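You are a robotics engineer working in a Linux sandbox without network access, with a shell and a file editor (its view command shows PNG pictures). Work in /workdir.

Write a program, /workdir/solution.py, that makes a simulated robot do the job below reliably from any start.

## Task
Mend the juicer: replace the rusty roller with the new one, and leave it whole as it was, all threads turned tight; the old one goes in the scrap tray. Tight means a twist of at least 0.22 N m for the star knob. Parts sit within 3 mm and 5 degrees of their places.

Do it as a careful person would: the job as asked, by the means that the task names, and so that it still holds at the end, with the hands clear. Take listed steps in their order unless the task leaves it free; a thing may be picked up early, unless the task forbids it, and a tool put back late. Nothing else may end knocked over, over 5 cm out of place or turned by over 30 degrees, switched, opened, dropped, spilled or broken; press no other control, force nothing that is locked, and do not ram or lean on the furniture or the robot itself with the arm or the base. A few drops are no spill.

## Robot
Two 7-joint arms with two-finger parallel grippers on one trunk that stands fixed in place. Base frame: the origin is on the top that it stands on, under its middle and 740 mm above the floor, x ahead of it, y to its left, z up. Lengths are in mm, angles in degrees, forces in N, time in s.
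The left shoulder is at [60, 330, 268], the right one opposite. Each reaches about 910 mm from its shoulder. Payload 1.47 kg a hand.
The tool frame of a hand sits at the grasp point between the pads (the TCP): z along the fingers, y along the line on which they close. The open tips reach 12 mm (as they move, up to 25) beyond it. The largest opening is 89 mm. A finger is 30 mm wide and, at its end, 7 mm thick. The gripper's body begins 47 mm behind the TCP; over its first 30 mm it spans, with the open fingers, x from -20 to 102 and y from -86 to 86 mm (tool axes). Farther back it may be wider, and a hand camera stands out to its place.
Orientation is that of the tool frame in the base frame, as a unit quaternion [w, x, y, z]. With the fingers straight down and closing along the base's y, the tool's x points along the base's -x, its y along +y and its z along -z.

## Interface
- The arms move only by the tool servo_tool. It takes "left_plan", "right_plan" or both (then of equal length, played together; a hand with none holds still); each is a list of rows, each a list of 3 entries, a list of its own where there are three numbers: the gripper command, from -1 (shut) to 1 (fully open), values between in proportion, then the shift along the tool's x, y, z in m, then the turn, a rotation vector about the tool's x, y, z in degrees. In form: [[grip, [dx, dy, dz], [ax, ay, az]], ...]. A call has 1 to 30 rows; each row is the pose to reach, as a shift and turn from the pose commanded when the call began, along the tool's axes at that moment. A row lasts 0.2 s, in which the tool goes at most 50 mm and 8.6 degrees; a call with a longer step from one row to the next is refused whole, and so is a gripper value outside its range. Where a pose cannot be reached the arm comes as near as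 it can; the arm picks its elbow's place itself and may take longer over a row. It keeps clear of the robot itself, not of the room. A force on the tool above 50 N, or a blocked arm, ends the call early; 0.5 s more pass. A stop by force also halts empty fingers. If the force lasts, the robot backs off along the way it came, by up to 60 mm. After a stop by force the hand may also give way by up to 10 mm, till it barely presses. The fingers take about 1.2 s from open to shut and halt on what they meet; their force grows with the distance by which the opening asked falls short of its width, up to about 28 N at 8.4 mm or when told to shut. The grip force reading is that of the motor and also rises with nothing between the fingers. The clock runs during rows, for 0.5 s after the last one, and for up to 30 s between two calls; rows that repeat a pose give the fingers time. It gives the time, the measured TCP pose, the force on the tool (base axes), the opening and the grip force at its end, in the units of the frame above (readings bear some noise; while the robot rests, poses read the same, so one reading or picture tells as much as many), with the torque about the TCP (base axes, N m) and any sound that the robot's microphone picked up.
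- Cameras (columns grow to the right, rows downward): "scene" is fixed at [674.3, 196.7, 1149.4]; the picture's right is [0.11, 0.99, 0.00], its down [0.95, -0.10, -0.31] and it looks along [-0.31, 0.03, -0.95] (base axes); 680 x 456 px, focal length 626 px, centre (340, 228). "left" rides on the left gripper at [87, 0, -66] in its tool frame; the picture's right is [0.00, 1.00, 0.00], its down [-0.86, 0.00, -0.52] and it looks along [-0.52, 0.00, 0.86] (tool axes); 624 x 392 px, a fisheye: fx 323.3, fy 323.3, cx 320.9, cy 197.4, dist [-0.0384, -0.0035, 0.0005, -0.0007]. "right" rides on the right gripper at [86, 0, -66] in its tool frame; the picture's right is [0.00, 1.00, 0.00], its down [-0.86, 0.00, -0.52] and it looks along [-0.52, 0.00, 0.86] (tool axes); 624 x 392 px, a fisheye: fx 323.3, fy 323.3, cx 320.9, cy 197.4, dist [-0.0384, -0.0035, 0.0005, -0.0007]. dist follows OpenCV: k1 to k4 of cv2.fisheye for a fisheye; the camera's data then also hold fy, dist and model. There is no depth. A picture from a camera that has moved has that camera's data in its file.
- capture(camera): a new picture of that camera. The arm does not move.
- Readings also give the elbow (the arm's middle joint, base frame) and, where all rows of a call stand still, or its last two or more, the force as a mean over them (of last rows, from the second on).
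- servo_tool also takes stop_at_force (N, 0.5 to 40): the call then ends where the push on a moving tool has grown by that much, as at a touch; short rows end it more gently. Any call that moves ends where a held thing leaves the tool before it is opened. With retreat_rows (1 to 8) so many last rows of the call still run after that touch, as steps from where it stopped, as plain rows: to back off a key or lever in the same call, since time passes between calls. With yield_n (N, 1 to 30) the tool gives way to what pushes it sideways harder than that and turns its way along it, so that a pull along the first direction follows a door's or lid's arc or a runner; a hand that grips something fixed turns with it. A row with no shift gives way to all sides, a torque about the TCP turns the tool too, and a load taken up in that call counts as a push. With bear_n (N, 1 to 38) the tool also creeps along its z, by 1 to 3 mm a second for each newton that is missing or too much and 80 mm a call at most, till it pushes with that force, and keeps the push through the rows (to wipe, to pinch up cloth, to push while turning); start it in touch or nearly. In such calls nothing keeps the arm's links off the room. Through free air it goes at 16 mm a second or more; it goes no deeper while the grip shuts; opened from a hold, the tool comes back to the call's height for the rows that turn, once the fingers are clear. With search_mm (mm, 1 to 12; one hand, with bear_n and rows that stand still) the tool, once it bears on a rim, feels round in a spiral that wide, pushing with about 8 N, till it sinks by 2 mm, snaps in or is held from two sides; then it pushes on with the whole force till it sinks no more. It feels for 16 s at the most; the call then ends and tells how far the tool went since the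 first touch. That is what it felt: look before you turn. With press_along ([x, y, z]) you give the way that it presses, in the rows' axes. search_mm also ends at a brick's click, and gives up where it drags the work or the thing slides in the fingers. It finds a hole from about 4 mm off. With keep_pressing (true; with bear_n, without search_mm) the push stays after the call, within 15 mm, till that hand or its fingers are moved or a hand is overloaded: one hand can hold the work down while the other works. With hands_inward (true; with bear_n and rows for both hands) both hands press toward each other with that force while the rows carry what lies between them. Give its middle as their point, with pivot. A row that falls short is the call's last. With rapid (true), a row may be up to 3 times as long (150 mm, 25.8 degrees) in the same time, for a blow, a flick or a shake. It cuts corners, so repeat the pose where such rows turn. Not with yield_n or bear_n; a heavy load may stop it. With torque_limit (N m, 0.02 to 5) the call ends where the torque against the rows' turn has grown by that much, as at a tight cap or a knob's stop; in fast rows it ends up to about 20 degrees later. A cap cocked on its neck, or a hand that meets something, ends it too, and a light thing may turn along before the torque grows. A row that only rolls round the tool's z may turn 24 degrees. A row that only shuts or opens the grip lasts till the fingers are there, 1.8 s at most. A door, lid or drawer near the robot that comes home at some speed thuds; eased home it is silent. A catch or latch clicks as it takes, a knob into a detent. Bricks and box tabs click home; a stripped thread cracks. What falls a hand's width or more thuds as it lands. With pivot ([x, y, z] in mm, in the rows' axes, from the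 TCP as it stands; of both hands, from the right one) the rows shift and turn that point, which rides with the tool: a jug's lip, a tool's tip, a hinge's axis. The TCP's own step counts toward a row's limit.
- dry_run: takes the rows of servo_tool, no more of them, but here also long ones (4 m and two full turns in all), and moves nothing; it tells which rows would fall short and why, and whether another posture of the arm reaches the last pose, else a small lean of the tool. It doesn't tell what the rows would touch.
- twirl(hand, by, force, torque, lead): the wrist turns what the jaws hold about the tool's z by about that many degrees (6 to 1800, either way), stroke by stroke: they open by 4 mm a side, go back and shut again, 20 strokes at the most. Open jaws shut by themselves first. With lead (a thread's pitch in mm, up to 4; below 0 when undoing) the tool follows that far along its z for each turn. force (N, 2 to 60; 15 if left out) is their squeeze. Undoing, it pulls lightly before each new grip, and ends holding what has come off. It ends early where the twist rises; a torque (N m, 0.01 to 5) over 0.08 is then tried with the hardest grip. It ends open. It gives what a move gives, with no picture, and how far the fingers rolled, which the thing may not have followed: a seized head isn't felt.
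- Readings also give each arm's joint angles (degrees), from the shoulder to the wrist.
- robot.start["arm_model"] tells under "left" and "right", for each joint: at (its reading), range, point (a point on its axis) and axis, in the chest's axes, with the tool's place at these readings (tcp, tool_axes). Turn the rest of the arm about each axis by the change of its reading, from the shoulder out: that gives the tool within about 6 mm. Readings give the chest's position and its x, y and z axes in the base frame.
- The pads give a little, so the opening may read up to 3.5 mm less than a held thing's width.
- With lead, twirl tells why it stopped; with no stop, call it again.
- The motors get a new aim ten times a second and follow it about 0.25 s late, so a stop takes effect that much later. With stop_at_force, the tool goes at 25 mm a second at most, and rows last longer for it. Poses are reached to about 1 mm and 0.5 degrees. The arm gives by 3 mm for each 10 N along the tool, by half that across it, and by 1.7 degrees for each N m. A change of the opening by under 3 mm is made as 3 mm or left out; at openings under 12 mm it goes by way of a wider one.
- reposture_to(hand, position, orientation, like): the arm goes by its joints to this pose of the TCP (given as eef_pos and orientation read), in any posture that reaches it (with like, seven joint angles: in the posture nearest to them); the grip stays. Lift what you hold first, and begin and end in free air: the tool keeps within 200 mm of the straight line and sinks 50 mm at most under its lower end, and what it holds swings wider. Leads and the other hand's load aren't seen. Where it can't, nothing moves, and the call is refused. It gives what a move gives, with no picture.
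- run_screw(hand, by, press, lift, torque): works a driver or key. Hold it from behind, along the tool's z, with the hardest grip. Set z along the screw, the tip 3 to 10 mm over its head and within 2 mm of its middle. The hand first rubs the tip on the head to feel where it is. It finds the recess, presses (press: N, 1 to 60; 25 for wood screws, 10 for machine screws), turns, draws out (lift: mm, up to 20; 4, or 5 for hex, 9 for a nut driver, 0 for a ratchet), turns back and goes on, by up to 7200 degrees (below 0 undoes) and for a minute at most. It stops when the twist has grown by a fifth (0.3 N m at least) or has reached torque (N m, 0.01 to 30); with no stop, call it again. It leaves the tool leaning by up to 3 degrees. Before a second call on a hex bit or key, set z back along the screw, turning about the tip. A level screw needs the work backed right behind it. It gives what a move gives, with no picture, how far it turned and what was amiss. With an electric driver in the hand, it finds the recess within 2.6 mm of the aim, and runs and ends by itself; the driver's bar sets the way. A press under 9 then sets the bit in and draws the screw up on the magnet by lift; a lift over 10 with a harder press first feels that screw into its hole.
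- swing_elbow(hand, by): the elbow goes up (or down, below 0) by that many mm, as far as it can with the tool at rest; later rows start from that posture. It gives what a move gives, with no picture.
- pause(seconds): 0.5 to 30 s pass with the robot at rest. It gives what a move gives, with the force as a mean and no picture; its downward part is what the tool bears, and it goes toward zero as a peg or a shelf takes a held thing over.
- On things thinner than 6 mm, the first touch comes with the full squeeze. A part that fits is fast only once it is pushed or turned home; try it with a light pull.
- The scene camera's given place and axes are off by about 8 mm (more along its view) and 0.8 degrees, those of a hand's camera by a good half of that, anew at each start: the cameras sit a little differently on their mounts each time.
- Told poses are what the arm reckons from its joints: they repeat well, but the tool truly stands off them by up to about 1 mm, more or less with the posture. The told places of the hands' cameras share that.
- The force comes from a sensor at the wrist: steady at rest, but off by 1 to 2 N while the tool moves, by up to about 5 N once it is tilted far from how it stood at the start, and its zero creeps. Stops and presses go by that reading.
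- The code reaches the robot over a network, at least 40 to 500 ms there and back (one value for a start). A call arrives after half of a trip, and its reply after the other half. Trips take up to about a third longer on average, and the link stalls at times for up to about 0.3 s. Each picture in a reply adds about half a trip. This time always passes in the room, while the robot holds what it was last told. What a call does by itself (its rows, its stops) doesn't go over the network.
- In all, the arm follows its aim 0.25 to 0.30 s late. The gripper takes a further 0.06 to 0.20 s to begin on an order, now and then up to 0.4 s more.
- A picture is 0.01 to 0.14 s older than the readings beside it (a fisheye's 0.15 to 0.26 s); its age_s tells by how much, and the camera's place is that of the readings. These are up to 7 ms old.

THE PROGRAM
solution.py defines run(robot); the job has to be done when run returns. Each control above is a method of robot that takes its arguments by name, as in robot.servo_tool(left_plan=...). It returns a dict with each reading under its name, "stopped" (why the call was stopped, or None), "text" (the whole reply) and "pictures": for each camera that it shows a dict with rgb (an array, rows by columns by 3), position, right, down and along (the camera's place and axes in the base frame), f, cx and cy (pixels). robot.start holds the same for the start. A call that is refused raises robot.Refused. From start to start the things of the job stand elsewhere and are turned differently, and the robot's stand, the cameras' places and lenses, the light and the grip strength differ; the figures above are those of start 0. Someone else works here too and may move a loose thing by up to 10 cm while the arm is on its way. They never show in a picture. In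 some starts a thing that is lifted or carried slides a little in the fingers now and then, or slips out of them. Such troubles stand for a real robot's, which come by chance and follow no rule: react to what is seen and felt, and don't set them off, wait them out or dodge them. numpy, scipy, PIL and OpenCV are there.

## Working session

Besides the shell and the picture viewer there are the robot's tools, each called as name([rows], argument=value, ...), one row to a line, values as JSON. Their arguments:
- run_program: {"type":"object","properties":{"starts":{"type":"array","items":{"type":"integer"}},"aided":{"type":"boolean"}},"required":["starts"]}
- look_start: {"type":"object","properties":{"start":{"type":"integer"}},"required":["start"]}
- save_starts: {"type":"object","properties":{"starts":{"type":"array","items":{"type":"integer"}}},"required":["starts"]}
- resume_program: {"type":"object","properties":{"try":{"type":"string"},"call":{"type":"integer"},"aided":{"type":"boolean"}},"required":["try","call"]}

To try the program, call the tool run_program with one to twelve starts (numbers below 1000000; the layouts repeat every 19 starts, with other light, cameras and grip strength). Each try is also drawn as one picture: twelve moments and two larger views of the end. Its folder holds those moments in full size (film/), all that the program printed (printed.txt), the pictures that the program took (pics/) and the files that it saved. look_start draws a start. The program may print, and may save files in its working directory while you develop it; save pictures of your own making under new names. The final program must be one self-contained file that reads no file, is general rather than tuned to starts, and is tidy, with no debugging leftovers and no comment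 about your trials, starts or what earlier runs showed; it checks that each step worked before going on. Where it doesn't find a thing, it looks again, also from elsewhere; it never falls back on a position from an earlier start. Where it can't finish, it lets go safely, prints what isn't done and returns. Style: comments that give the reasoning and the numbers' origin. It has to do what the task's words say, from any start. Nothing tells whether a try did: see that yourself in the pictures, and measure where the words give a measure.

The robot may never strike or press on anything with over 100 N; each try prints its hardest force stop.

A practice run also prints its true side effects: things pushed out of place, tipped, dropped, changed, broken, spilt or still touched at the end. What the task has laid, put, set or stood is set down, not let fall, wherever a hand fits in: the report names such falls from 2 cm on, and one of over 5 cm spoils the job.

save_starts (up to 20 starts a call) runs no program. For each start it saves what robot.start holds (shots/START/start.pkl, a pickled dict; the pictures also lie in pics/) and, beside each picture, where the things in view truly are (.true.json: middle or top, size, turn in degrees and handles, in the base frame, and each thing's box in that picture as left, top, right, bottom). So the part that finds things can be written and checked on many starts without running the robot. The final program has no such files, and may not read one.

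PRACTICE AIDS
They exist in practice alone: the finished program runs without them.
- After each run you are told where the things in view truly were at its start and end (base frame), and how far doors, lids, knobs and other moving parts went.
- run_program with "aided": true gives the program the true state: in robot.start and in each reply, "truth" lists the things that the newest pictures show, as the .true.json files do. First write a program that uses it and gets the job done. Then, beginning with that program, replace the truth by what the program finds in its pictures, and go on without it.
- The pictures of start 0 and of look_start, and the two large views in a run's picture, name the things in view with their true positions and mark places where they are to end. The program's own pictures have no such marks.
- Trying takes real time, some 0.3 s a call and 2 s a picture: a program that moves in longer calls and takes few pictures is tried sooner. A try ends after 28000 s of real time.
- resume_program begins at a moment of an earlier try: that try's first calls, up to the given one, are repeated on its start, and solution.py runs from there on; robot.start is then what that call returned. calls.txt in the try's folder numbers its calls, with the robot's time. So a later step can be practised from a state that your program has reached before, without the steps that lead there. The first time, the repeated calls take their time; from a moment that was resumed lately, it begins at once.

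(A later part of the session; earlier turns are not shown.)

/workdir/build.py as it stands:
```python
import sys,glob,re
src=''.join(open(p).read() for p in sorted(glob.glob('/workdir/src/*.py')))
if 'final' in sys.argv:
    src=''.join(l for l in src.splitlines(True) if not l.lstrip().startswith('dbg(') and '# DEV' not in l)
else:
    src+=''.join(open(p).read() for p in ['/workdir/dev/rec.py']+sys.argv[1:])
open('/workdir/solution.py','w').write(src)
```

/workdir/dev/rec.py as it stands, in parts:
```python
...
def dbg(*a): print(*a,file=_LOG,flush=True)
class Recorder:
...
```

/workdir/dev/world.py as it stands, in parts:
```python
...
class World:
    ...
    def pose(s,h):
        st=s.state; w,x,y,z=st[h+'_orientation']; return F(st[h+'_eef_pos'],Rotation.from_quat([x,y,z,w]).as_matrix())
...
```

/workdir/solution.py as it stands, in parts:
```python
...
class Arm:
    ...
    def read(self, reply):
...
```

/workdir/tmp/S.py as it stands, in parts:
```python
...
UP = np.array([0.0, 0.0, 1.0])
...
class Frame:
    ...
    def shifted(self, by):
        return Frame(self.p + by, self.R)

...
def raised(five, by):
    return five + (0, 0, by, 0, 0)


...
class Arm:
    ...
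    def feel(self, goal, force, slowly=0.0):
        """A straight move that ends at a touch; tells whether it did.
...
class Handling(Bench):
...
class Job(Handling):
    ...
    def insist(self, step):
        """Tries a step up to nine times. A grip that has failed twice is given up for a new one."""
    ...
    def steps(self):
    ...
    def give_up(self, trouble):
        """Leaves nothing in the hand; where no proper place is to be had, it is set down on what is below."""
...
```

run_program(starts=[2,5,9,14], aided=true)

```text
start 2: the program ran to its end; ended at 2210 s after 1352 calls; force stops 0; side effects: cane cheek on the floor; picture: runs/039_start2/film.png
truly, at the start (base frame, mm): roller middle [318.0, 281.0, 82.0], turned -135.0 degrees; roller middle [105.0, 10.0, 62.0], turned 22.0 degrees; roller middle [330.0, 236.0, 82.0], turned -135.0 degrees; green cheek plate middle [316.0, 250.0, 145.0], turned -135.0 degrees; star knob middle [370.0, 314.0, 145.0], turned -135.0 degrees; star knob middle [252.0, 195.0, 145.0], turned -135.0 degrees; rusty roller middle [285.0, 248.0, 82.0], turned -135.0 degrees; cane scrap top [509.0, 424.0, 4.0], turned -135.0 degrees; leaflet middle [540.0, 47.0, 133.0], turned -132.0 degrees; scrap tray middle [509.0, 424.0, 18.0], turned -135.0 degrees
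truly, at the end (base frame, mm): roller middle [318.0, 281.0, 82.0], turned -135.0 degrees; roller middle [105.0, 10.0, 62.0], turned 22.0 degrees; roller middle [330.0, 236.0, 82.0], turned -135.0 degrees; star knob middle [352.0, 637.0, 14.0], turned 102.0 degrees; star knob middle [326.0, 70.0, 14.0], turned 80.0 degrees; rusty roller middle [285.0, 248.0, 82.0], turned -135.0 degrees; cane scrap top [509.0, 424.0, 4.0], turned -135.0 degrees; leaflet middle [540.0, 47.0, 133.0], turned -132.0 degrees
Stopped, because the cheek plate was not found. Not done: lifting off the cheek plate; putting the rusty roller in the scrap tray; fitting the new roller; putting the cheek plate back; tightening the first star knob; tightening the second star knob; seeing that the rusty roller is still in the tray.

start 5: the program ran to its end; ended at 1120 s after 561 calls; force stops 0; side effects: none; picture: runs/039_start5/film.png
truly, at the start (base frame, mm): roller middle [285.0, -318.0, 82.0], turned -45.0 degrees; roller middle [435.0, -395.0, 41.0], turned -27.0 degrees; roller middle [330.0, -306.0, 82.0], turned -45.0 degrees; green cheek plate middle [316.0, -321.0, 145.0], turned -45.0 degrees; star knob middle [252.0, -266.0, 145.0], turned -45.0 degrees; star knob middle [370.0, -385.0, 145.0], turned -45.0 degrees; rusty roller middle [318.0, -352.0, 82.0], turned -45.0 degrees; cane scrap top [141.0, -127.0, 4.0], turned -45.0 degrees; scrap tray middle [141.0, -127.0, 18.0], turned -45.0 degrees
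truly, at the end (base frame, mm): roller middle [284.0, -318.0, 82.0], turned -45.0 degrees; roller middle [318.0, -351.0, 82.0], turned 131.0 degrees; roller middle [330.0, -306.0, 82.0], turned -45.0 degrees; green cheek plate middle [316.0, -321.0, 145.0], turned -45.0 degrees; star knob middle [252.0, -266.0, 145.0], turned -179.0 degrees; star knob middle [370.0, -385.0, 145.0], turned 168.0 degrees; rusty roller middle [137.0, -123.0, 26.0], turned 45.0 degrees; cane scrap top [142.0, -127.0, 4.0], turned -45.0 degrees; scrap tray middle [142.0, -127.0, 18.0], turned -45.0 degrees
The juicer is mended, and the rusty roller is in the scrap tray.

start 9: the program ran to its end; ended at 2200 s after 1321 calls; force stops 0; side effects: cane cheek on the floor; picture: runs/039_start9/film.png
truly, at the start (base frame, mm): roller middle [285.0, -318.0, 82.0], turned -45.0 degrees; roller middle [499.0, -583.0, 22.0], turned 173.0 degrees; roller middle [330.0, -306.0, 82.0], turned -45.0 degrees; green cheek plate middle [316.0, -321.0, 145.0], turned -45.0 degrees; star knob middle [252.0, -266.0, 145.0], turned -45.0 degrees; star knob middle [370.0, -385.0, 145.0], turned -45.0 degrees; rusty roller middle [318.0, -352.0, 82.0], turned -45.0 degrees; cane scrap top [141.0, -127.0, 4.0], turned -45.0 degrees; leaflet middle [537.0, -71.0, 133.0], turned -28.0 degrees; scrap tray middle [141.0, -127.0, 18.0], turned -45.0 degrees
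truly, at the end (base frame, mm): roller middle [285.0, -318.0, 82.0], turned -45.0 degrees; roller middle [499.0, -583.0, 22.0], turned 173.0 degrees; roller middle [330.0, -306.0, 82.0], turned -45.0 degrees; green cheek plate middle [-312.0, -827.0, -718.0], turned -20.0 degrees; star knob middle [341.0, -155.0, 14.0], turned -159.0 degrees; star knob middle [509.0, -297.0, 14.0], turned -164.0 degrees; rusty roller middle [318.0, -352.0, 82.0], turned -45.0 degrees; cane scrap top [141.0, -127.0, 4.0], turned -45.0 degrees
Stopped, because the cheek plate was not found. Not done: lifting off the cheek plate; putting the rusty roller in the scrap tray; fitting the new roller; putting the cheek plate back; tightening the first star knob; tightening the second star knob; seeing that the rusty roller is still in the tray.

start 14: the program ran to its end; ended at 1085 s after 495 calls; force stops 0; side effects: none; picture: runs/039_start14/film.png
truly, at the start (base frame, mm): roller middle [285.0, -318.0, 82.0], turned -45.0 degrees; roller middle [210.0, -416.0, 62.0], turned -98.0 degrees; roller middle [330.0, -306.0, 82.0], turned -45.0 degrees; green cheek plate middle [316.0, -321.0, 145.0], turned -45.0 degrees; star knob middle [252.0, -266.0, 145.0], turned -45.0 degrees; star knob middle [370.0, -385.0, 145.0], turned -45.0 degrees; rusty roller middle [318.0, -352.0, 82.0], turned -45.0 degrees; cane scrap top [141.0, -127.0, 4.0], turned -45.0 degrees; leaflet middle [516.0, -65.0, 133.0], turned -27.0 degrees
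truly, at the end (base frame, mm): roller middle [284.0, -318.0, 82.0], turned -45.0 degrees; roller middle [318.0, -351.0, 82.0], turned 37.0 degrees; roller middle [330.0, -306.0, 82.0], turned -45.0 degrees; green cheek plate middle [316.0, -321.0, 145.0], turned -45.0 degrees; star knob middle [252.0, -266.0, 145.0], turned 178.0 degrees; star knob middle [370.0, -385.0, 145.0], turned 161.0 degrees; rusty roller middle [136.0, -122.0, 26.0], turned 45.0 degrees; cane scrap top [142.0, -128.0, 4.0], turned -45.0 degrees; scrap tray middle [142.0, -128.0, 18.0], turned -45.0 degrees; leaflet middle [516.0, -65.0, 133.0], turned -27.0 degrees
The juicer is mended, and the rusty roller is in the scrap tray.
```

```bash
cd /workdir && for s in 2 5 9 14; do echo == $s; grep -E "TROUBLE|on edge|STEP lift|STEP putting the r|GAVE|DONE|FLIP|lost early|locate cheek" runs/039_start$s/trace.txt | cut -c1-260 | head -24; done
```

```text
== 2
TROUBLE the thing slipped out of the fingers ['<lambda>', 'take_off', 'gather', 'stand_up', 'park', 'park', 'go_above', 'travel', 'move', 'play', 'call']
STEP lifting off the cheek plate
locate cheek plate 1 1 [0.84] (array([  0.1 ,  -0.08, 123.  ]), array([0., 0., 1.]), -0.1) 0.1 err [-0.4 -0.2 -0. ] green  tilt 0
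locate cheek plate 1 1 [0.84] (array([  0.36,   0.06, 123.  ]), array([0., 0., 1.]), 0.0) 0.3 err [-0.5 -0.5 -0. ] green  tilt 0
FLIP? (0, 1, 0) True False -55.133420388125145
FLIP? (0, -1, 0) False True 31.824865919625253
FLIPPED
TROUBLE overturned on purpose ['lift_plate', 'park']
locate cheek plate 2 2 [0.11, 0.06] (array([  8.21,   2.5 , 120.38]), array([ 0.12, -0.05,  0.99]), 10.8) None err [-20.3   6.1  60.7] roller tilt 0
locate cheek plate 3 2 [0.08, 0.06] (array([ 20.86,   3.47, 114.46]), array([0.15, 0.11, 0.98]), 10.4) None err [ 18.6 -18.5  53.5] rusty  tilt 0
locate cheek plate 3 2 [0.07, 0.04] (array([ 15.86,  -2.89, 121.8 ]), array([0.15, 0.17, 0.97]), 6.5) None err [ 18.4 -11.5  60.3] rusty  tilt 0
locate cheek plate 3 2 [0.08, 0.07] (array([  6.82,   0.36, 117.68]), array([0.03, 0.12, 0.99]), 0.6) None err [-17.5   6.5  56.8] roller tilt 0
locate cheek plate 3 2 [0.06, 0.06] (array([  6.64,  -4.65, 123.  ]), array([0., 0., 1.]), -0.4) None err [22.7  0.4 63. ] rusty  tilt 0
locate cheek plate 3 2 [0.05, 0.05] (array([  6.38,  -3.37, 125.11]), array([-0.06, -0.05,  1.  ]), -1.5) None err [23.8  1.3 65.4] rusty  tilt 0
locate cheek plate 3 2 [0.05, 0.04] (array([  2.42,  -0.11, 123.  ]), array([0., 0., 1.]), 4.5) None err [-15.7  12.6  63. ] roller tilt 0
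locate cheek plate 3 2 [0.1, 0.09] (array([ 15.56,   8.38, 132.59]), array([-0.1 , -0.03,  0.99]), 0.2) None err [-18.1  -1.1  72.6] roller tilt 0
locate cheek plate 3 2 [0.12, 0.1] (array([ 10.79,   7.37, 123.  ]), array([0., 0., 1.]), -0.1) None err [-16.7   1.   63. ] roller tilt 0
locate cheek plate 3 2 [0.09, 0.09] (array([ -6.97,  17.45, 126.91]), array([ 0.31, -0.23,  0.92]), 8.4) None err [-5.4  5.7 66.9] roller tilt 0
locate cheek plate 3 2 [0.15, 0.11] (array([-15.76,   5.93, 123.8 ]), array([ 0.27, -0.27,  0.92]), 3.6) None err [-7.6 20.9 63.9] roller tilt 0
locate cheek plate 3 2 [0.07, 0.06] (array([ -6.06,   6.81, 113.91]), array([-0.1 ,  0.13,  0.99]), -7.8) None err [-2.3 12.3 52.9] roller tilt 0
locate cheek plate 3 2 [0.07, 0.0] (array([-12.57,  15.12, 115.04]), array([-0.01,  0.01,  1.  ]), -10.6) None err [ 4.7 11.4 55. ] roller tilt 0
locate cheek plate 3 2 [0.12, 0.05] (array([-16.2 ,  18.33, 121.99]), array([ 0.14, -0.32,  0.94]), -4.4) None err [ 2.2 14.7 62.6] roller tilt 0
locate cheek plate 3 2 [0.07, 0.03] (array([ 14.94,  28.52, 124.37]), array([ 0.02, -0.19,  0.98]), 14.7) None err [ -6.9 -12.8  65.2] roller tilt 0
locate cheek plate 3 2 [0.07, 0.05] (array([ 25.32,  -1.9 , 116.66]), array([0.02, 0.04, 1.  ]), 13.8) None err [ 12.8 -14.5  56.4] rusty  tilt 0
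== 5
STEP lifting off the cheek plate
locate cheek plate 1 1 [0.85] (array([ -0.44,   0.06, 123.  ]), array([0., 0., 1.]), -0.0) 0.4 err [-0.6 -0.4 -0. ] green  tilt 0
locate cheek plate 1 1 [0.82] (array([ -0.37,  -0.14, 123.  ]), array([0., 0., 1.]), -0.0) 0.2 err [-0.7 -0.6 -0. ] green  tilt 0
FLIP? (0, 1, 0) True False -81.2579594743578
FLIP? (0, -1, 0) False True 17.400572856518224
FLIPPED
TROUBLE overturned on purpose ['lift_plate', 'park']
locate cheek plate 2 28 [0.98, 0.98, 0.84, 0.84, 0.84] (array([ 153.69, -123.17,   41.49]), array([-0.47,  0.42, -0.78]), 48.0) None err [-1.3 -1.4 -0.7] green  tilt 140
locate cheek plate 3 29 [0.9, 0.9, 0.9, 0.83, 0.83] (array([ 153.67, -122.58,   41.49]), array([-0.47,  0.42, -0.78]), 47.8) 0.6 err [-0.9 -1.  -0.7] green  tilt 140
locate cheek plate 1 5 [0.94, 0.28, 0.23, 0.2, 0.19] (array([ 154.1 , -123.06,   41.49]), array([-0.47,  0.42, -0.78]), 47.9) 0.6 err [-1.  -1.6 -0.7] green  tilt 140
locate cheek plate 1 5 [0.87, 0.23, 0.17, 0.17, 0.17] (array([ 153.93, -122.94,   41.49]), array([-0.47,  0.42, -0.78]), 47.9) 0.2 err [-1.  -1.4 -0.7] green  tilt 140
on edge [-0.17 -0.38 -1.11]
locate cheek plate 2 28 [0.95, 0.81, 0.81, 0.62, 0.56] (array([ 100.76, -149.2 ,    0.  ]), array([0., 0., 1.]), 179.6) None err [-1.3 -1.6 -0. ] green  tilt 0
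locate cheek plate 3 29 [0.92, 0.92, 0.79, 0.78, 0.78] (array([ 100.71, -148.7 ,    0.  ]), array([0., 0., 1.]), 179.5) 0.5 err [-1.  -1.2 -0. ] green  tilt 0
STEP putting the rusty roller in the scrap tray
locate cheek plate 1 5 [0.79, 0.79, 0.06, 0.04, 0.0] (array([ 101.12, -148.71,    0.  ]), array([0., 0., 1.]), 179.6) 0.4 err [-0.7 -1.5 -0. ] green  tilt 0
locate cheek plate 1 5 [0.8, 0.8, 0.48, 0.05, 0.0] (array([ 100.93, -148.63,    0.  ]), array([0., 0., 1.]), 179.5) 0.2 err [-0.8 -1.3 -0. ] green  tilt 0
locate cheek plate 1 1 [0.87] (array([ -0.33,   0.4 , 123.  ]), array([0., 0., 1.]), 0.1) 0.5 err [-0.3 -0.2 -0. ] green  tilt 0
DONE
== 9
STEP lifting off the cheek plate
locate cheek plate 1 1 [0.87] (array([ -0.05,  -0.11, 123.  ]), array([0., 0., 1.]), -0.1) 0.1 err [-0.5  0.3 -0. ] green  tilt 0
locate cheek plate 1 1 [0.83] (array([ -0.19,  -0.17, 123.  ]), array([0., 0., 1.]), -0.1) 0.2 err [-0.6  0.4 -0. ] green  tilt 0
FLIP? (0, 1, 0) True False -81.63735418873478
FLIP? (0, -1, 0) False True 40.43873820212758
FLIPPED
TROUBLE overturned on purpose ['lift_plate', 'park']
locate cheek plate 2 2 [0.13, 0.1] (array([ -3.99,   0.11, 121.48]), array([-0.09, -0.04,  0.99]), -16.1) None err [-18.1 -12.3  61.8] roller tilt 0
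locate cheek plate 3 2 [0.09, 0.08] (array([ -4.17,   0.16, 120.84]), array([-0.11, -0.03,  0.99]), -16.2) None err [-18.3 -11.8  61.1] roller tilt 0
locate cheek plate 3 2 [0.12, 0.09] (array([ -6.03,   0.4 , 115.87]), array([-0.18,  0.02,  0.98]), -16.0) None err [-19.8  -8.4  55.7] roller tilt 0
locate cheek plate 3 14 [0.19, 0.16, 0.14, 0.13, 0.12] (array([ 83.06, 242.67, 126.86]), array([-0.02, -0.67, -0.74]), 177.9) None err [25.4 77.5 92.1] star k tilt 0
locate cheek plate 3 14 [0.19, 0.14, 0.13, 0.12, 0.12] (array([ 83.06, 242.67, 126.86]), array([-0.02, -0.67, -0.74]), 177.9) None err [25.4 77.5 92.1] star k tilt 0
locate cheek plate 3 14 [0.23, 0.22, 0.15, 0.15, 0.13] (array([120.36, 275.12,  78.63]), array([ 0.08, -0.01,  1.  ]), -163.4) None err [79.9 73.6 86.4] star k tilt 0
locate cheek plate 3 2 [0.23, 0.22] (array([  6.21,  -2.5 , 123.  ]), array([0., 0., 1.]), 0.5) None err [-11.8 -20.7  63. ] roller tilt 0
locate cheek plate 3 2 [0.25, 0.22] (array([  6.23,  -2.5 , 123.  ]), array([0., 0., 1.]), 0.5) None err [-11.8 -20.7  63. ] roller tilt 0
locate cheek plate 3 2 [0.16, 0.14] (array([  6.38,  -2.81, 123.  ]), array([0., 0., 1.]), -0.0) None err [-11.9 -21.1  63. ] roller tilt 0
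locate cheek plate 3 2 [0.18, 0.0] (array([ 13.57, -22.13, 122.37]), array([-0.05, -0.19,  0.98]), 0.4) None err [-12.5   4.   63.2] rusty  tilt 0
TROUBLE the cheek plate was not found ['lift_plate', 'take', 'reach_for', 'seek']
locate cheek plate 2 2 [0.1, 0.1] (array([ -5.29,   0.72, 119.76]), array([-0.09, -0.02,  1.  ]), -16.0) None err [-18.3 -10.7  60. ] roller tilt 0
locate cheek plate 3 2 [0.1, 0.07] (array([ -4.95,   0.56, 118.69]), array([-0.15, -0.  ,  0.99]), -16.0) None err [-18.7  -9.8  58.7] roller tilt 0
locate cheek plate 3 2 [0.1, 0.09] (array([ -5.04,   0.71, 118.45]), array([-0.15, -0.  ,  0.99]), -16.2) None err [-18.6  -9.7  58.5] roller tilt 0
locate cheek plate 3 14 [0.22, 0.16, 0.16, 0.16, 0.15] (array([ 76.49, 264.01,  90.29]), array([ 0.06, -0.04,  1.  ]), -171.2) None err [  11.6 -128.8  -21.1] leafle tilt 0
locate cheek plate 3 14 [0.21, 0.16, 0.15, 0.15, 0.14] (array([ 76.36, 264.08,  90.01]), array([ 0.06, -0.03,  1.  ]), -171.3) None err [39.6 97.4 97.7] star k tilt 0
locate cheek plate 3 14 [0.23, 0.22, 0.18, 0.18, 0.16] (array([118.22, 279.52,  75.59]), array([ 0.08, -0.01,  1.  ]), -162.9) None err [81.6 78.1 83.3] star k tilt 0
== 14
STEP lifting off the cheek plate
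locate cheek plate 1 1 [0.85] (array([  0.21,  -0.1 , 123.  ]), array([0., 0., 1.]), -0.0) 0.2 err [-0.7 -0.3 -0. ] green  tilt 0
locate cheek plate 1 1 [0.85] (array([ -0.  ,   0.06, 123.  ]), array([0., 0., 1.]), -0.1) 0.3 err [-0.7 -0.  -0. ] green  tilt 0
FLIP? (0, 1, 0) False True 34.21369465357593
FLIPPED
TROUBLE overturned on purpose ['lift_plate', 'park']
locate cheek plate 2 28 [0.76, 0.68, 0.67, 0.55, 0.48] (array([272.92, 237.66,   0.  ]), array([0., 0., 1.]), 48.0) None err [-0.7 -0.3  0. ] green  tilt 0
locate cheek plate 3 29 [0.85, 0.85, 0.72, 0.72, 0.72] (array([272.79, 237.57,   0.  ]), array([0., 0., 1.]), 48.0) 0.2 err [-0.8 -0.3 -0. ] green  tilt 0
locate cheek plate 1 5 [0.86, 0.86, 0.06, 0.06, 0.05] (array([272.59, 237.32,   0.  ]), array([0., 0., 1.]), 48.0) 0.3 err [-1.1 -0.3 -0. ] green  tilt 0
locate cheek plate 1 5 [0.93, 0.08, 0.04, 0.02, 0.02] (array([272.55, 237.28,   0.  ]), array([0., 0., 1.]), 47.8) 0.1 err [-1.2 -0.3 -0. ] green  tilt 0
locate cheek plate 1 5 [0.9, 0.33, 0.25, 0.06, 0.05] (array([ 40.5 , 138.84,   0.  ]), array([0., 0., 1.]), 0.2) 1.3 err [-0.9 -0.6  0. ] green  tilt 0
STEP putting the rusty roller in the scrap tray
locate cheek plate 1 5 [0.88, 0.88, 0.46, 0.38, 0.28] (array([ 40.48, 138.84,   0.  ]), array([0., 0., 1.]), 0.2) 0.0 err [-0.9 -0.6  0. ] green  tilt 0
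locate cheek plate 1 5 [0.9, 0.9, 0.5, 0.34, 0.25] (array([ 40.47, 138.87,   0.  ]), array([0., 0., 1.]), 0.2) 0.0 err [-0.9 -0.5 -0. ] green  tilt 0
locate cheek plate 1 1 [0.86] (array([  0.05,  -0.08, 123.  ]), array([0., 0., 1.]), -0.1) 0.2 err [-0.8 -0.2 -0. ] green  tilt 0
DONE
```

View /workdir/runs/039_start5/film.png

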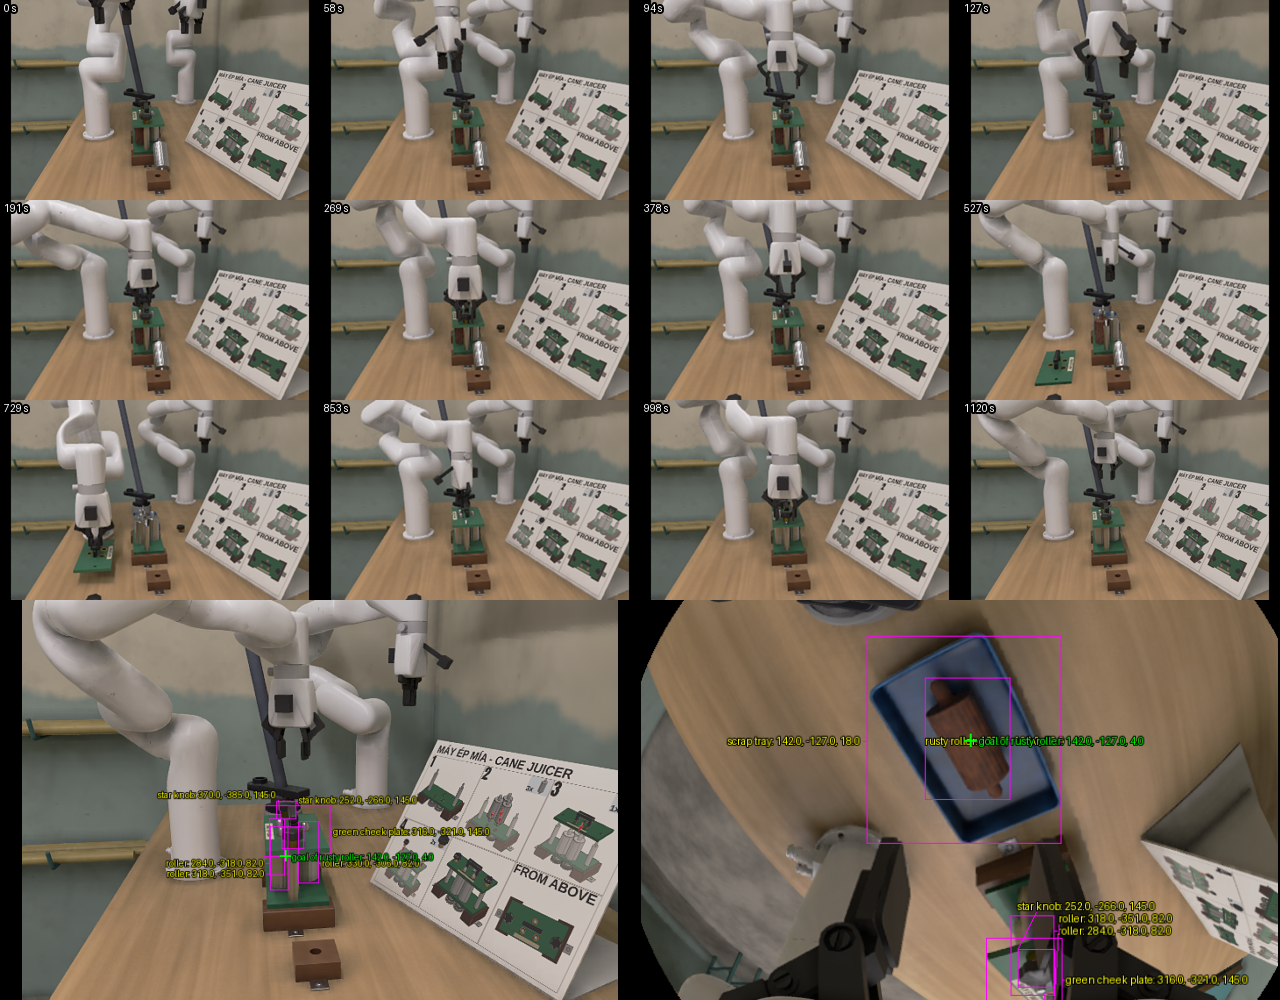

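```bash
cd /workdir && cat > dev/e12.py <<'EOF'

# ---- experiment: the standing new roller is gripped too high without the program knowing ----
def run(robot):
    by=18+int(robot.start['pictures']['scene']['rgb'].sum())%9
    _pick=Handling.pick_up; _hold=Handling.hold; S={'by':0}
    def pick_up(self,part):
        S['by']=0
        if part is self.new and part.standing:
            S['by']=by; self.arm.feel(raised(self.arm.at,by),5.0)
            part.pose=part.pose.shifted(by*UP); dbg('SLID',by)
        return _pick(self,part)
    Handling.pick_up=pick_up
    robot=Recorder(robot); job=Job(robot)
    for name,step in job.steps()[:6]:
        dbg('STEP',name)
        try: job.insist(step)
        except Trouble as t:
            job.give_up(t); print('gave up',t); return
    print('six steps done')
EOF
python3 build.py dev/e12.py
```

```text
(no output)
```

run_program(starts=[2,14,9,3], aided=true)

```text
start 2: the program ran to its end; ended at 465 s after 249 calls; force stops 0; side effects: none; picture: runs/040_start2/film.png
truly, at the start (base frame, mm): roller middle [318.0, 281.0, 82.0], turned -135.0 degrees; roller middle [105.0, 10.0, 62.0], turned 22.0 degrees; roller middle [330.0, 236.0, 82.0], turned -135.0 degrees; green cheek plate middle [316.0, 250.0, 145.0], turned -135.0 degrees; star knob middle [370.0, 314.0, 145.0], turned -135.0 degrees; star knob middle [252.0, 195.0, 145.0], turned -135.0 degrees; rusty roller middle [285.0, 248.0, 82.0], turned -135.0 degrees; cane scrap top [509.0, 424.0, 4.0], turned -135.0 degrees; leaflet middle [540.0, 47.0, 133.0], turned -132.0 degrees; scrap tray middle [509.0, 424.0, 18.0], turned -135.0 degrees
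truly, at the end (base frame, mm): roller middle [318.0, 281.0, 82.0], turned -135.0 degrees; roller middle [285.0, 248.0, 82.0], turned -165.0 degrees; roller middle [330.0, 236.0, 82.0], turned -135.0 degrees; green cheek plate middle [287.0, 476.0, 22.0], turned -135.0 degrees; star knob middle [454.0, 594.0, 14.0], turned 135.0 degrees; star knob middle [325.0, 70.0, 14.0], turned 83.0 degrees; rusty roller middle [502.0, 421.0, 26.0], turned -45.0 degrees; cane scrap top [509.0, 425.0, 4.0], turned -135.0 degrees; leaflet middle [540.0, 47.0, 133.0], turned -132.0 degrees; scrap tray middle [509.0, 425.0, 18.0], turned -135.0 degrees
six steps done

start 14: the program ran to its end; ended at 572 s after 265 calls; force stops 0; side effects: none; picture: runs/040_start14/film.png
truly, at the start (base frame, mm): roller middle [285.0, -318.0, 82.0], turned -45.0 degrees; roller middle [210.0, -416.0, 62.0], turned -98.0 degrees; roller middle [330.0, -306.0, 82.0], turned -45.0 degrees; green cheek plate middle [316.0, -321.0, 145.0], turned -45.0 degrees; star knob middle [252.0, -266.0, 145.0], turned -45.0 degrees; star knob middle [370.0, -385.0, 145.0], turned -45.0 degrees; rusty roller middle [318.0, -352.0, 82.0], turned -45.0 degrees; cane scrap top [141.0, -127.0, 4.0], turned -45.0 degrees; leaflet middle [516.0, -65.0, 133.0], turned -27.0 degrees
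truly, at the end (base frame, mm): roller middle [285.0, -319.0, 82.0], turned -45.0 degrees; roller middle [318.0, -351.0, 82.0], turned 37.0 degrees; roller middle [330.0, -306.0, 82.0], turned -45.0 degrees; green cheek plate middle [443.0, -251.0, 22.0], turned -45.0 degrees; star knob middle [212.0, 0.0, 14.0], turned -127.0 degrees; star knob middle [325.0, -538.0, 14.0], turned 156.0 degrees; rusty roller middle [136.0, -122.0, 26.0], turned 45.0 degrees; cane scrap top [142.0, -127.0, 4.0], turned -45.0 degrees; scrap tray middle [142.0, -127.0, 18.0], turned -45.0 degrees; leaflet middle [516.0, -65.0, 133.0], turned -27.0 degrees
six steps done

start 9: the program ran to its end; ended at 601 s after 337 calls; force stops 0; side effects: none; picture: runs/040_start9/film.png
truly, at the start (base frame, mm): roller middle [285.0, -318.0, 82.0], turned -45.0 degrees; roller middle [499.0, -583.0, 22.0], turned 173.0 degrees; roller middle [330.0, -306.0, 82.0], turned -45.0 degrees; green cheek plate middle [316.0, -321.0, 145.0], turned -45.0 degrees; star knob middle [252.0, -266.0, 145.0], turned -45.0 degrees; star knob middle [370.0, -385.0, 145.0], turned -45.0 degrees; rusty roller middle [318.0, -352.0, 82.0], turned -45.0 degrees; cane scrap top [141.0, -127.0, 4.0], turned -45.0 degrees; leaflet middle [537.0, -71.0, 133.0], turned -28.0 degrees; scrap tray middle [141.0, -127.0, 18.0], turned -45.0 degrees
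truly, at the end (base frame, mm): roller middle [285.0, -318.0, 82.0], turned -45.0 degrees; roller middle [319.0, -351.0, 82.0], turned -19.0 degrees; roller middle [330.0, -306.0, 82.0], turned -45.0 degrees; green cheek plate middle [259.0, -519.0, 22.0], turned -45.0 degrees; star knob middle [338.0, -155.0, 14.0], turned -159.0 degrees; star knob middle [510.0, -296.0, 14.0], turned -164.0 degrees; rusty roller middle [136.0, -122.0, 26.0], turned 44.0 degrees; cane scrap top [142.0, -127.0, 4.0], turned -45.0 degrees; scrap tray middle [142.0, -127.0, 18.0], turned -45.0 degrees; leaflet middle [537.0, -71.0, 133.0], turned -28.0 degrees
six steps done

start 3: the program ran to its end; ended at 519 s after 282 calls; force stops 0; side effects: none; picture: runs/040_start3/film.png
truly, at the start (base frame, mm): roller middle [318.0, 285.0, 82.0], turned 45.0 degrees; roller middle [178.0, 429.0, 62.0], turned -94.0 degrees; roller middle [306.0, 330.0, 82.0], turned 45.0 degrees; green cheek plate middle [321.0, 316.0, 145.0], turned 45.0 degrees; star knob middle [266.0, 252.0, 145.0], turned 45.0 degrees; star knob middle [385.0, 371.0, 145.0], turned 45.0 degrees; rusty roller middle [352.0, 318.0, 82.0], turned 45.0 degrees; cane scrap top [127.0, 141.0, 4.0], turned 45.0 degrees
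truly, at the end (base frame, mm): roller middle [318.0, 285.0, 82.0], turned 45.0 degrees; roller middle [351.0, 318.0, 82.0], turned 61.0 degrees; roller middle [306.0, 330.0, 82.0], turned 45.0 degrees; green cheek plate middle [449.0, 188.0, 22.0], turned 45.0 degrees; star knob middle [269.0, 84.0, 14.0], turned -117.0 degrees; star knob middle [312.0, 523.0, 14.0], turned -56.0 degrees; rusty roller middle [124.0, 140.0, 26.0], turned 135.0 degrees; cane scrap top [128.0, 141.0, 4.0], turned 45.0 degrees; scrap tray middle [128.0, 141.0, 18.0], turned 45.0 degrees; leaflet middle [23.0, 574.0, 133.0], turned 44.0 degrees
six steps done
```

```bash
cd /workdir && for s in 2 14 9 3; do echo == $s; awk '/SLID/{f=1} f' runs/040_start$s/trace.txt | grep -E "TROUBLE|SLID|in hand|held err|depth|searched" | cut -c1-170 | head -24; done
```

```text
== 2
SLID 21
   held err [-0.58  0.3  21.  ] tilt 0 slant -0.1
in hand new roller [ 0.    0.   -4.37] 0.12 | [ -2.6   -0.23 -21.24] [-0.14 -1.9  -0.02] 0.56
in hand new roller [0.   0.   8.64] 0.08 | [ 2.64 -0.12  5.39] [ 0.01 -8.76  0.06] 0.25
in hand new roller [  0.     0.   -17.55] 0.41 | [ 9.25 -0.12 -4.32] [-0.11  3.5  -0.02] 0.54
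in hand new roller [  0.     0.   -19.77] 0.7 | [ -1.99  -0.25 -20.88] [-0.15 -1.4   0.01] 0.8
in hand new roller [  0.     0.   -19.77] 0.7 | [ -0.06  -0.37 -19.79] [-0.01  0.23  0.01] 0.77
   held err [0.09 0.15 1.43] tilt 0 slant -0.1
in hand new roller [ 0.    0.   -0.48] 0.63 | [-1.96 -0.32 -2.25] [0.17 1.95 0.01] 0.76
in hand new roller [0.   0.   1.86] 0.38 | [-2.21 -0.03 -1.28] [-0.06 -1.51  0.01] 0.74
in hand new roller [ 0.    0.   -0.48] 0.63 | [ 7.2  -0.09  2.87] [-0.08  4.67  0.01] 0.51
in hand new roller [  0.     0.   -23.06] 0.23 | [  1.15  -0.38 -23.29] [-0.01  6.21  0.01] 0.28
in hand new roller [  0.     0.   -25.83] 0.27 | [  1.35  -0.3  -23.54] [ 0.03  1.46 -0.01] 0.22
   held err [ 1.25 -0.02 -0.05] tilt 0 slant 1.4
depth 0.21147858792440388 [ 0.22 -0.24  0.21]
== 14
SLID 18
   held err [ 4.93 -0.08 17.35] tilt 0 slant 12.0
in hand new roller [0.   0.   1.61] 0.08 | [-2.02  0.19 -4.34] [ -0.01 -10.02  -0.02] 0.33
in hand new roller [ 0.    0.   11.21] 0.11 | [-1.76  0.41  7.27] [ 0.28 -3.99  0.04] 0.3
in hand new roller [  0.     0.   -15.56] 0.4 | [ -0.75   0.65 -16.97] [ 0.24 -1.27  0.13] 0.93
in hand new roller [  0.     0.   -15.57] 0.4 | [ -0.77   0.64 -16.99] [ 0.25 -1.28  0.19] 0.93
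in hand new roller [  0.     0.   -27.37] 0.08 | [ -0.34   0.59 -27.83] [-0.35  5.96  0.23] 0.4
   held err [0.87 0.54 0.35] tilt 1 slant 13.3
in hand new roller [ 0.    0.   -0.32] 0.76 | [-0.35 -0.1  -0.47] [ 0.16  0.08 -0.02] 0.78
   held err [1.38 0.58 0.89] tilt 1 slant 13.3
depth 1.185184777979856 [ 0.55 -0.22  1.19]
== 9
SLID 19
   held err [ 0.86 -0.52 18.  ] tilt 0 slant -0.2
in hand new roller [ 0.    0.   -0.51] 0.07 | [-1.37 -0.03 -0.28] [ 0.   -0.06  0.02] 0.04
in hand new roller [ 0.    0.   12.72] 0.08 | [-0.37 -0.04 11.21] [ 0.04  0.99 -0.01] 0.14
in hand new roller [  0.     0.   -18.14] 0.72 | [ -1.52  -0.02 -18.83] [-0.   -1.54  0.  ] 0.71
in hand new roller [  0.     0.   -18.15] 0.72 | [ -1.28   0.01 -18.92] [-0.02  1.43 -0.  ] 0.79
in hand new roller [  0.     0.   -18.16] 0.73 | [ -1.46   0.02 -19.06] [-0.01  1.55 -0.  ] 0.79
   held err [ 1.37 -0.3  -0.46] tilt 1 slant -0.2
in hand new roller [ 0.    0.   -0.39] 0.53 | [-0.2  -0.21 -0.93] [-0.03 -0.87 -0.  ] 0.81
   held err [ 0.52 -0.76 -0.68] tilt 1 slant 0.7
depth -1.0896318678682348 [ 0.14  0.41 -1.09]
== 3
SLID 24
   held err [ 5.22  0.39 23.43] tilt 0 slant 12.0
in hand new roller [ 0.    0.   -2.22] 0.2 | [-0.29 -0.09 -2.35] [ 0.04 -2.17 -0.02] 0.31
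in hand new roller [0.   0.   9.81] 0.22 | [-1.45 -0.06  6.97] [-0.03 -3.91  0.01] 0.31
in hand new roller [  0.     0.   -11.78] 0.26 | [ -1.91  -0.03 -12.65] [ 0.   -9.45  0.07] 0.37
in hand new roller [  0.     0.   -22.35] 0.55 | [ -0.72  -0.08 -23.85] [-0.02 -1.3  -0.02] 0.89
in hand new roller [  0.     0.   -24.32] 0.79 | [  0.82  -0.1  -23.35] [-0.02  0.29 -0.03] 0.87
   held err [-0.27  0.14  0.41] tilt 0 slant 13.3
in hand new roller [0.   0.   0.92] 0.79 | [ 0.28 -0.09  1.08] [ 0.24 -0.52 -0.02] 0.78
   held err [0.13 0.05 0.84] tilt 1 slant 13.3
depth 1.3444373292223304 [0.33 0.2  1.34]
```

```bash
cd /workdir && python3 build.py final && cp solution.py tmp/final_041.py && rm -rf tmp/src_041 && cp -r src tmp/src_041 && python3 -c "import ast;ast.parse(open('solution.py').read())" && wc -l solution.py && grep -nE "dbg|DEV|truth|open\(|pickle|Recorder|\.tag" solution.py; awk 'length>120' solution.py | wc -l; grep -n "print(" solution.py; python3 -m pyflakes solution.py 2>&1 | head; grep -niE "#.*(trial|start [0-9]|earlier run|run [0-9]|showed)" solution.py
```

```text
2280 solution.py
1708:        self.move_into_open(part)
1712:    def move_into_open(self, part):
2177:                    self.move_into_open(part)
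2210:                        self.move_into_open(part)
0
2278:            print(f"Stopped, because {trouble}. Not done: {'; '.join(name for name, _ in steps[index:])}.")
2280:    print("The juicer is mended, and the rusty roller is in the scrap tray.")
python3.13: No module named pyflakes
```

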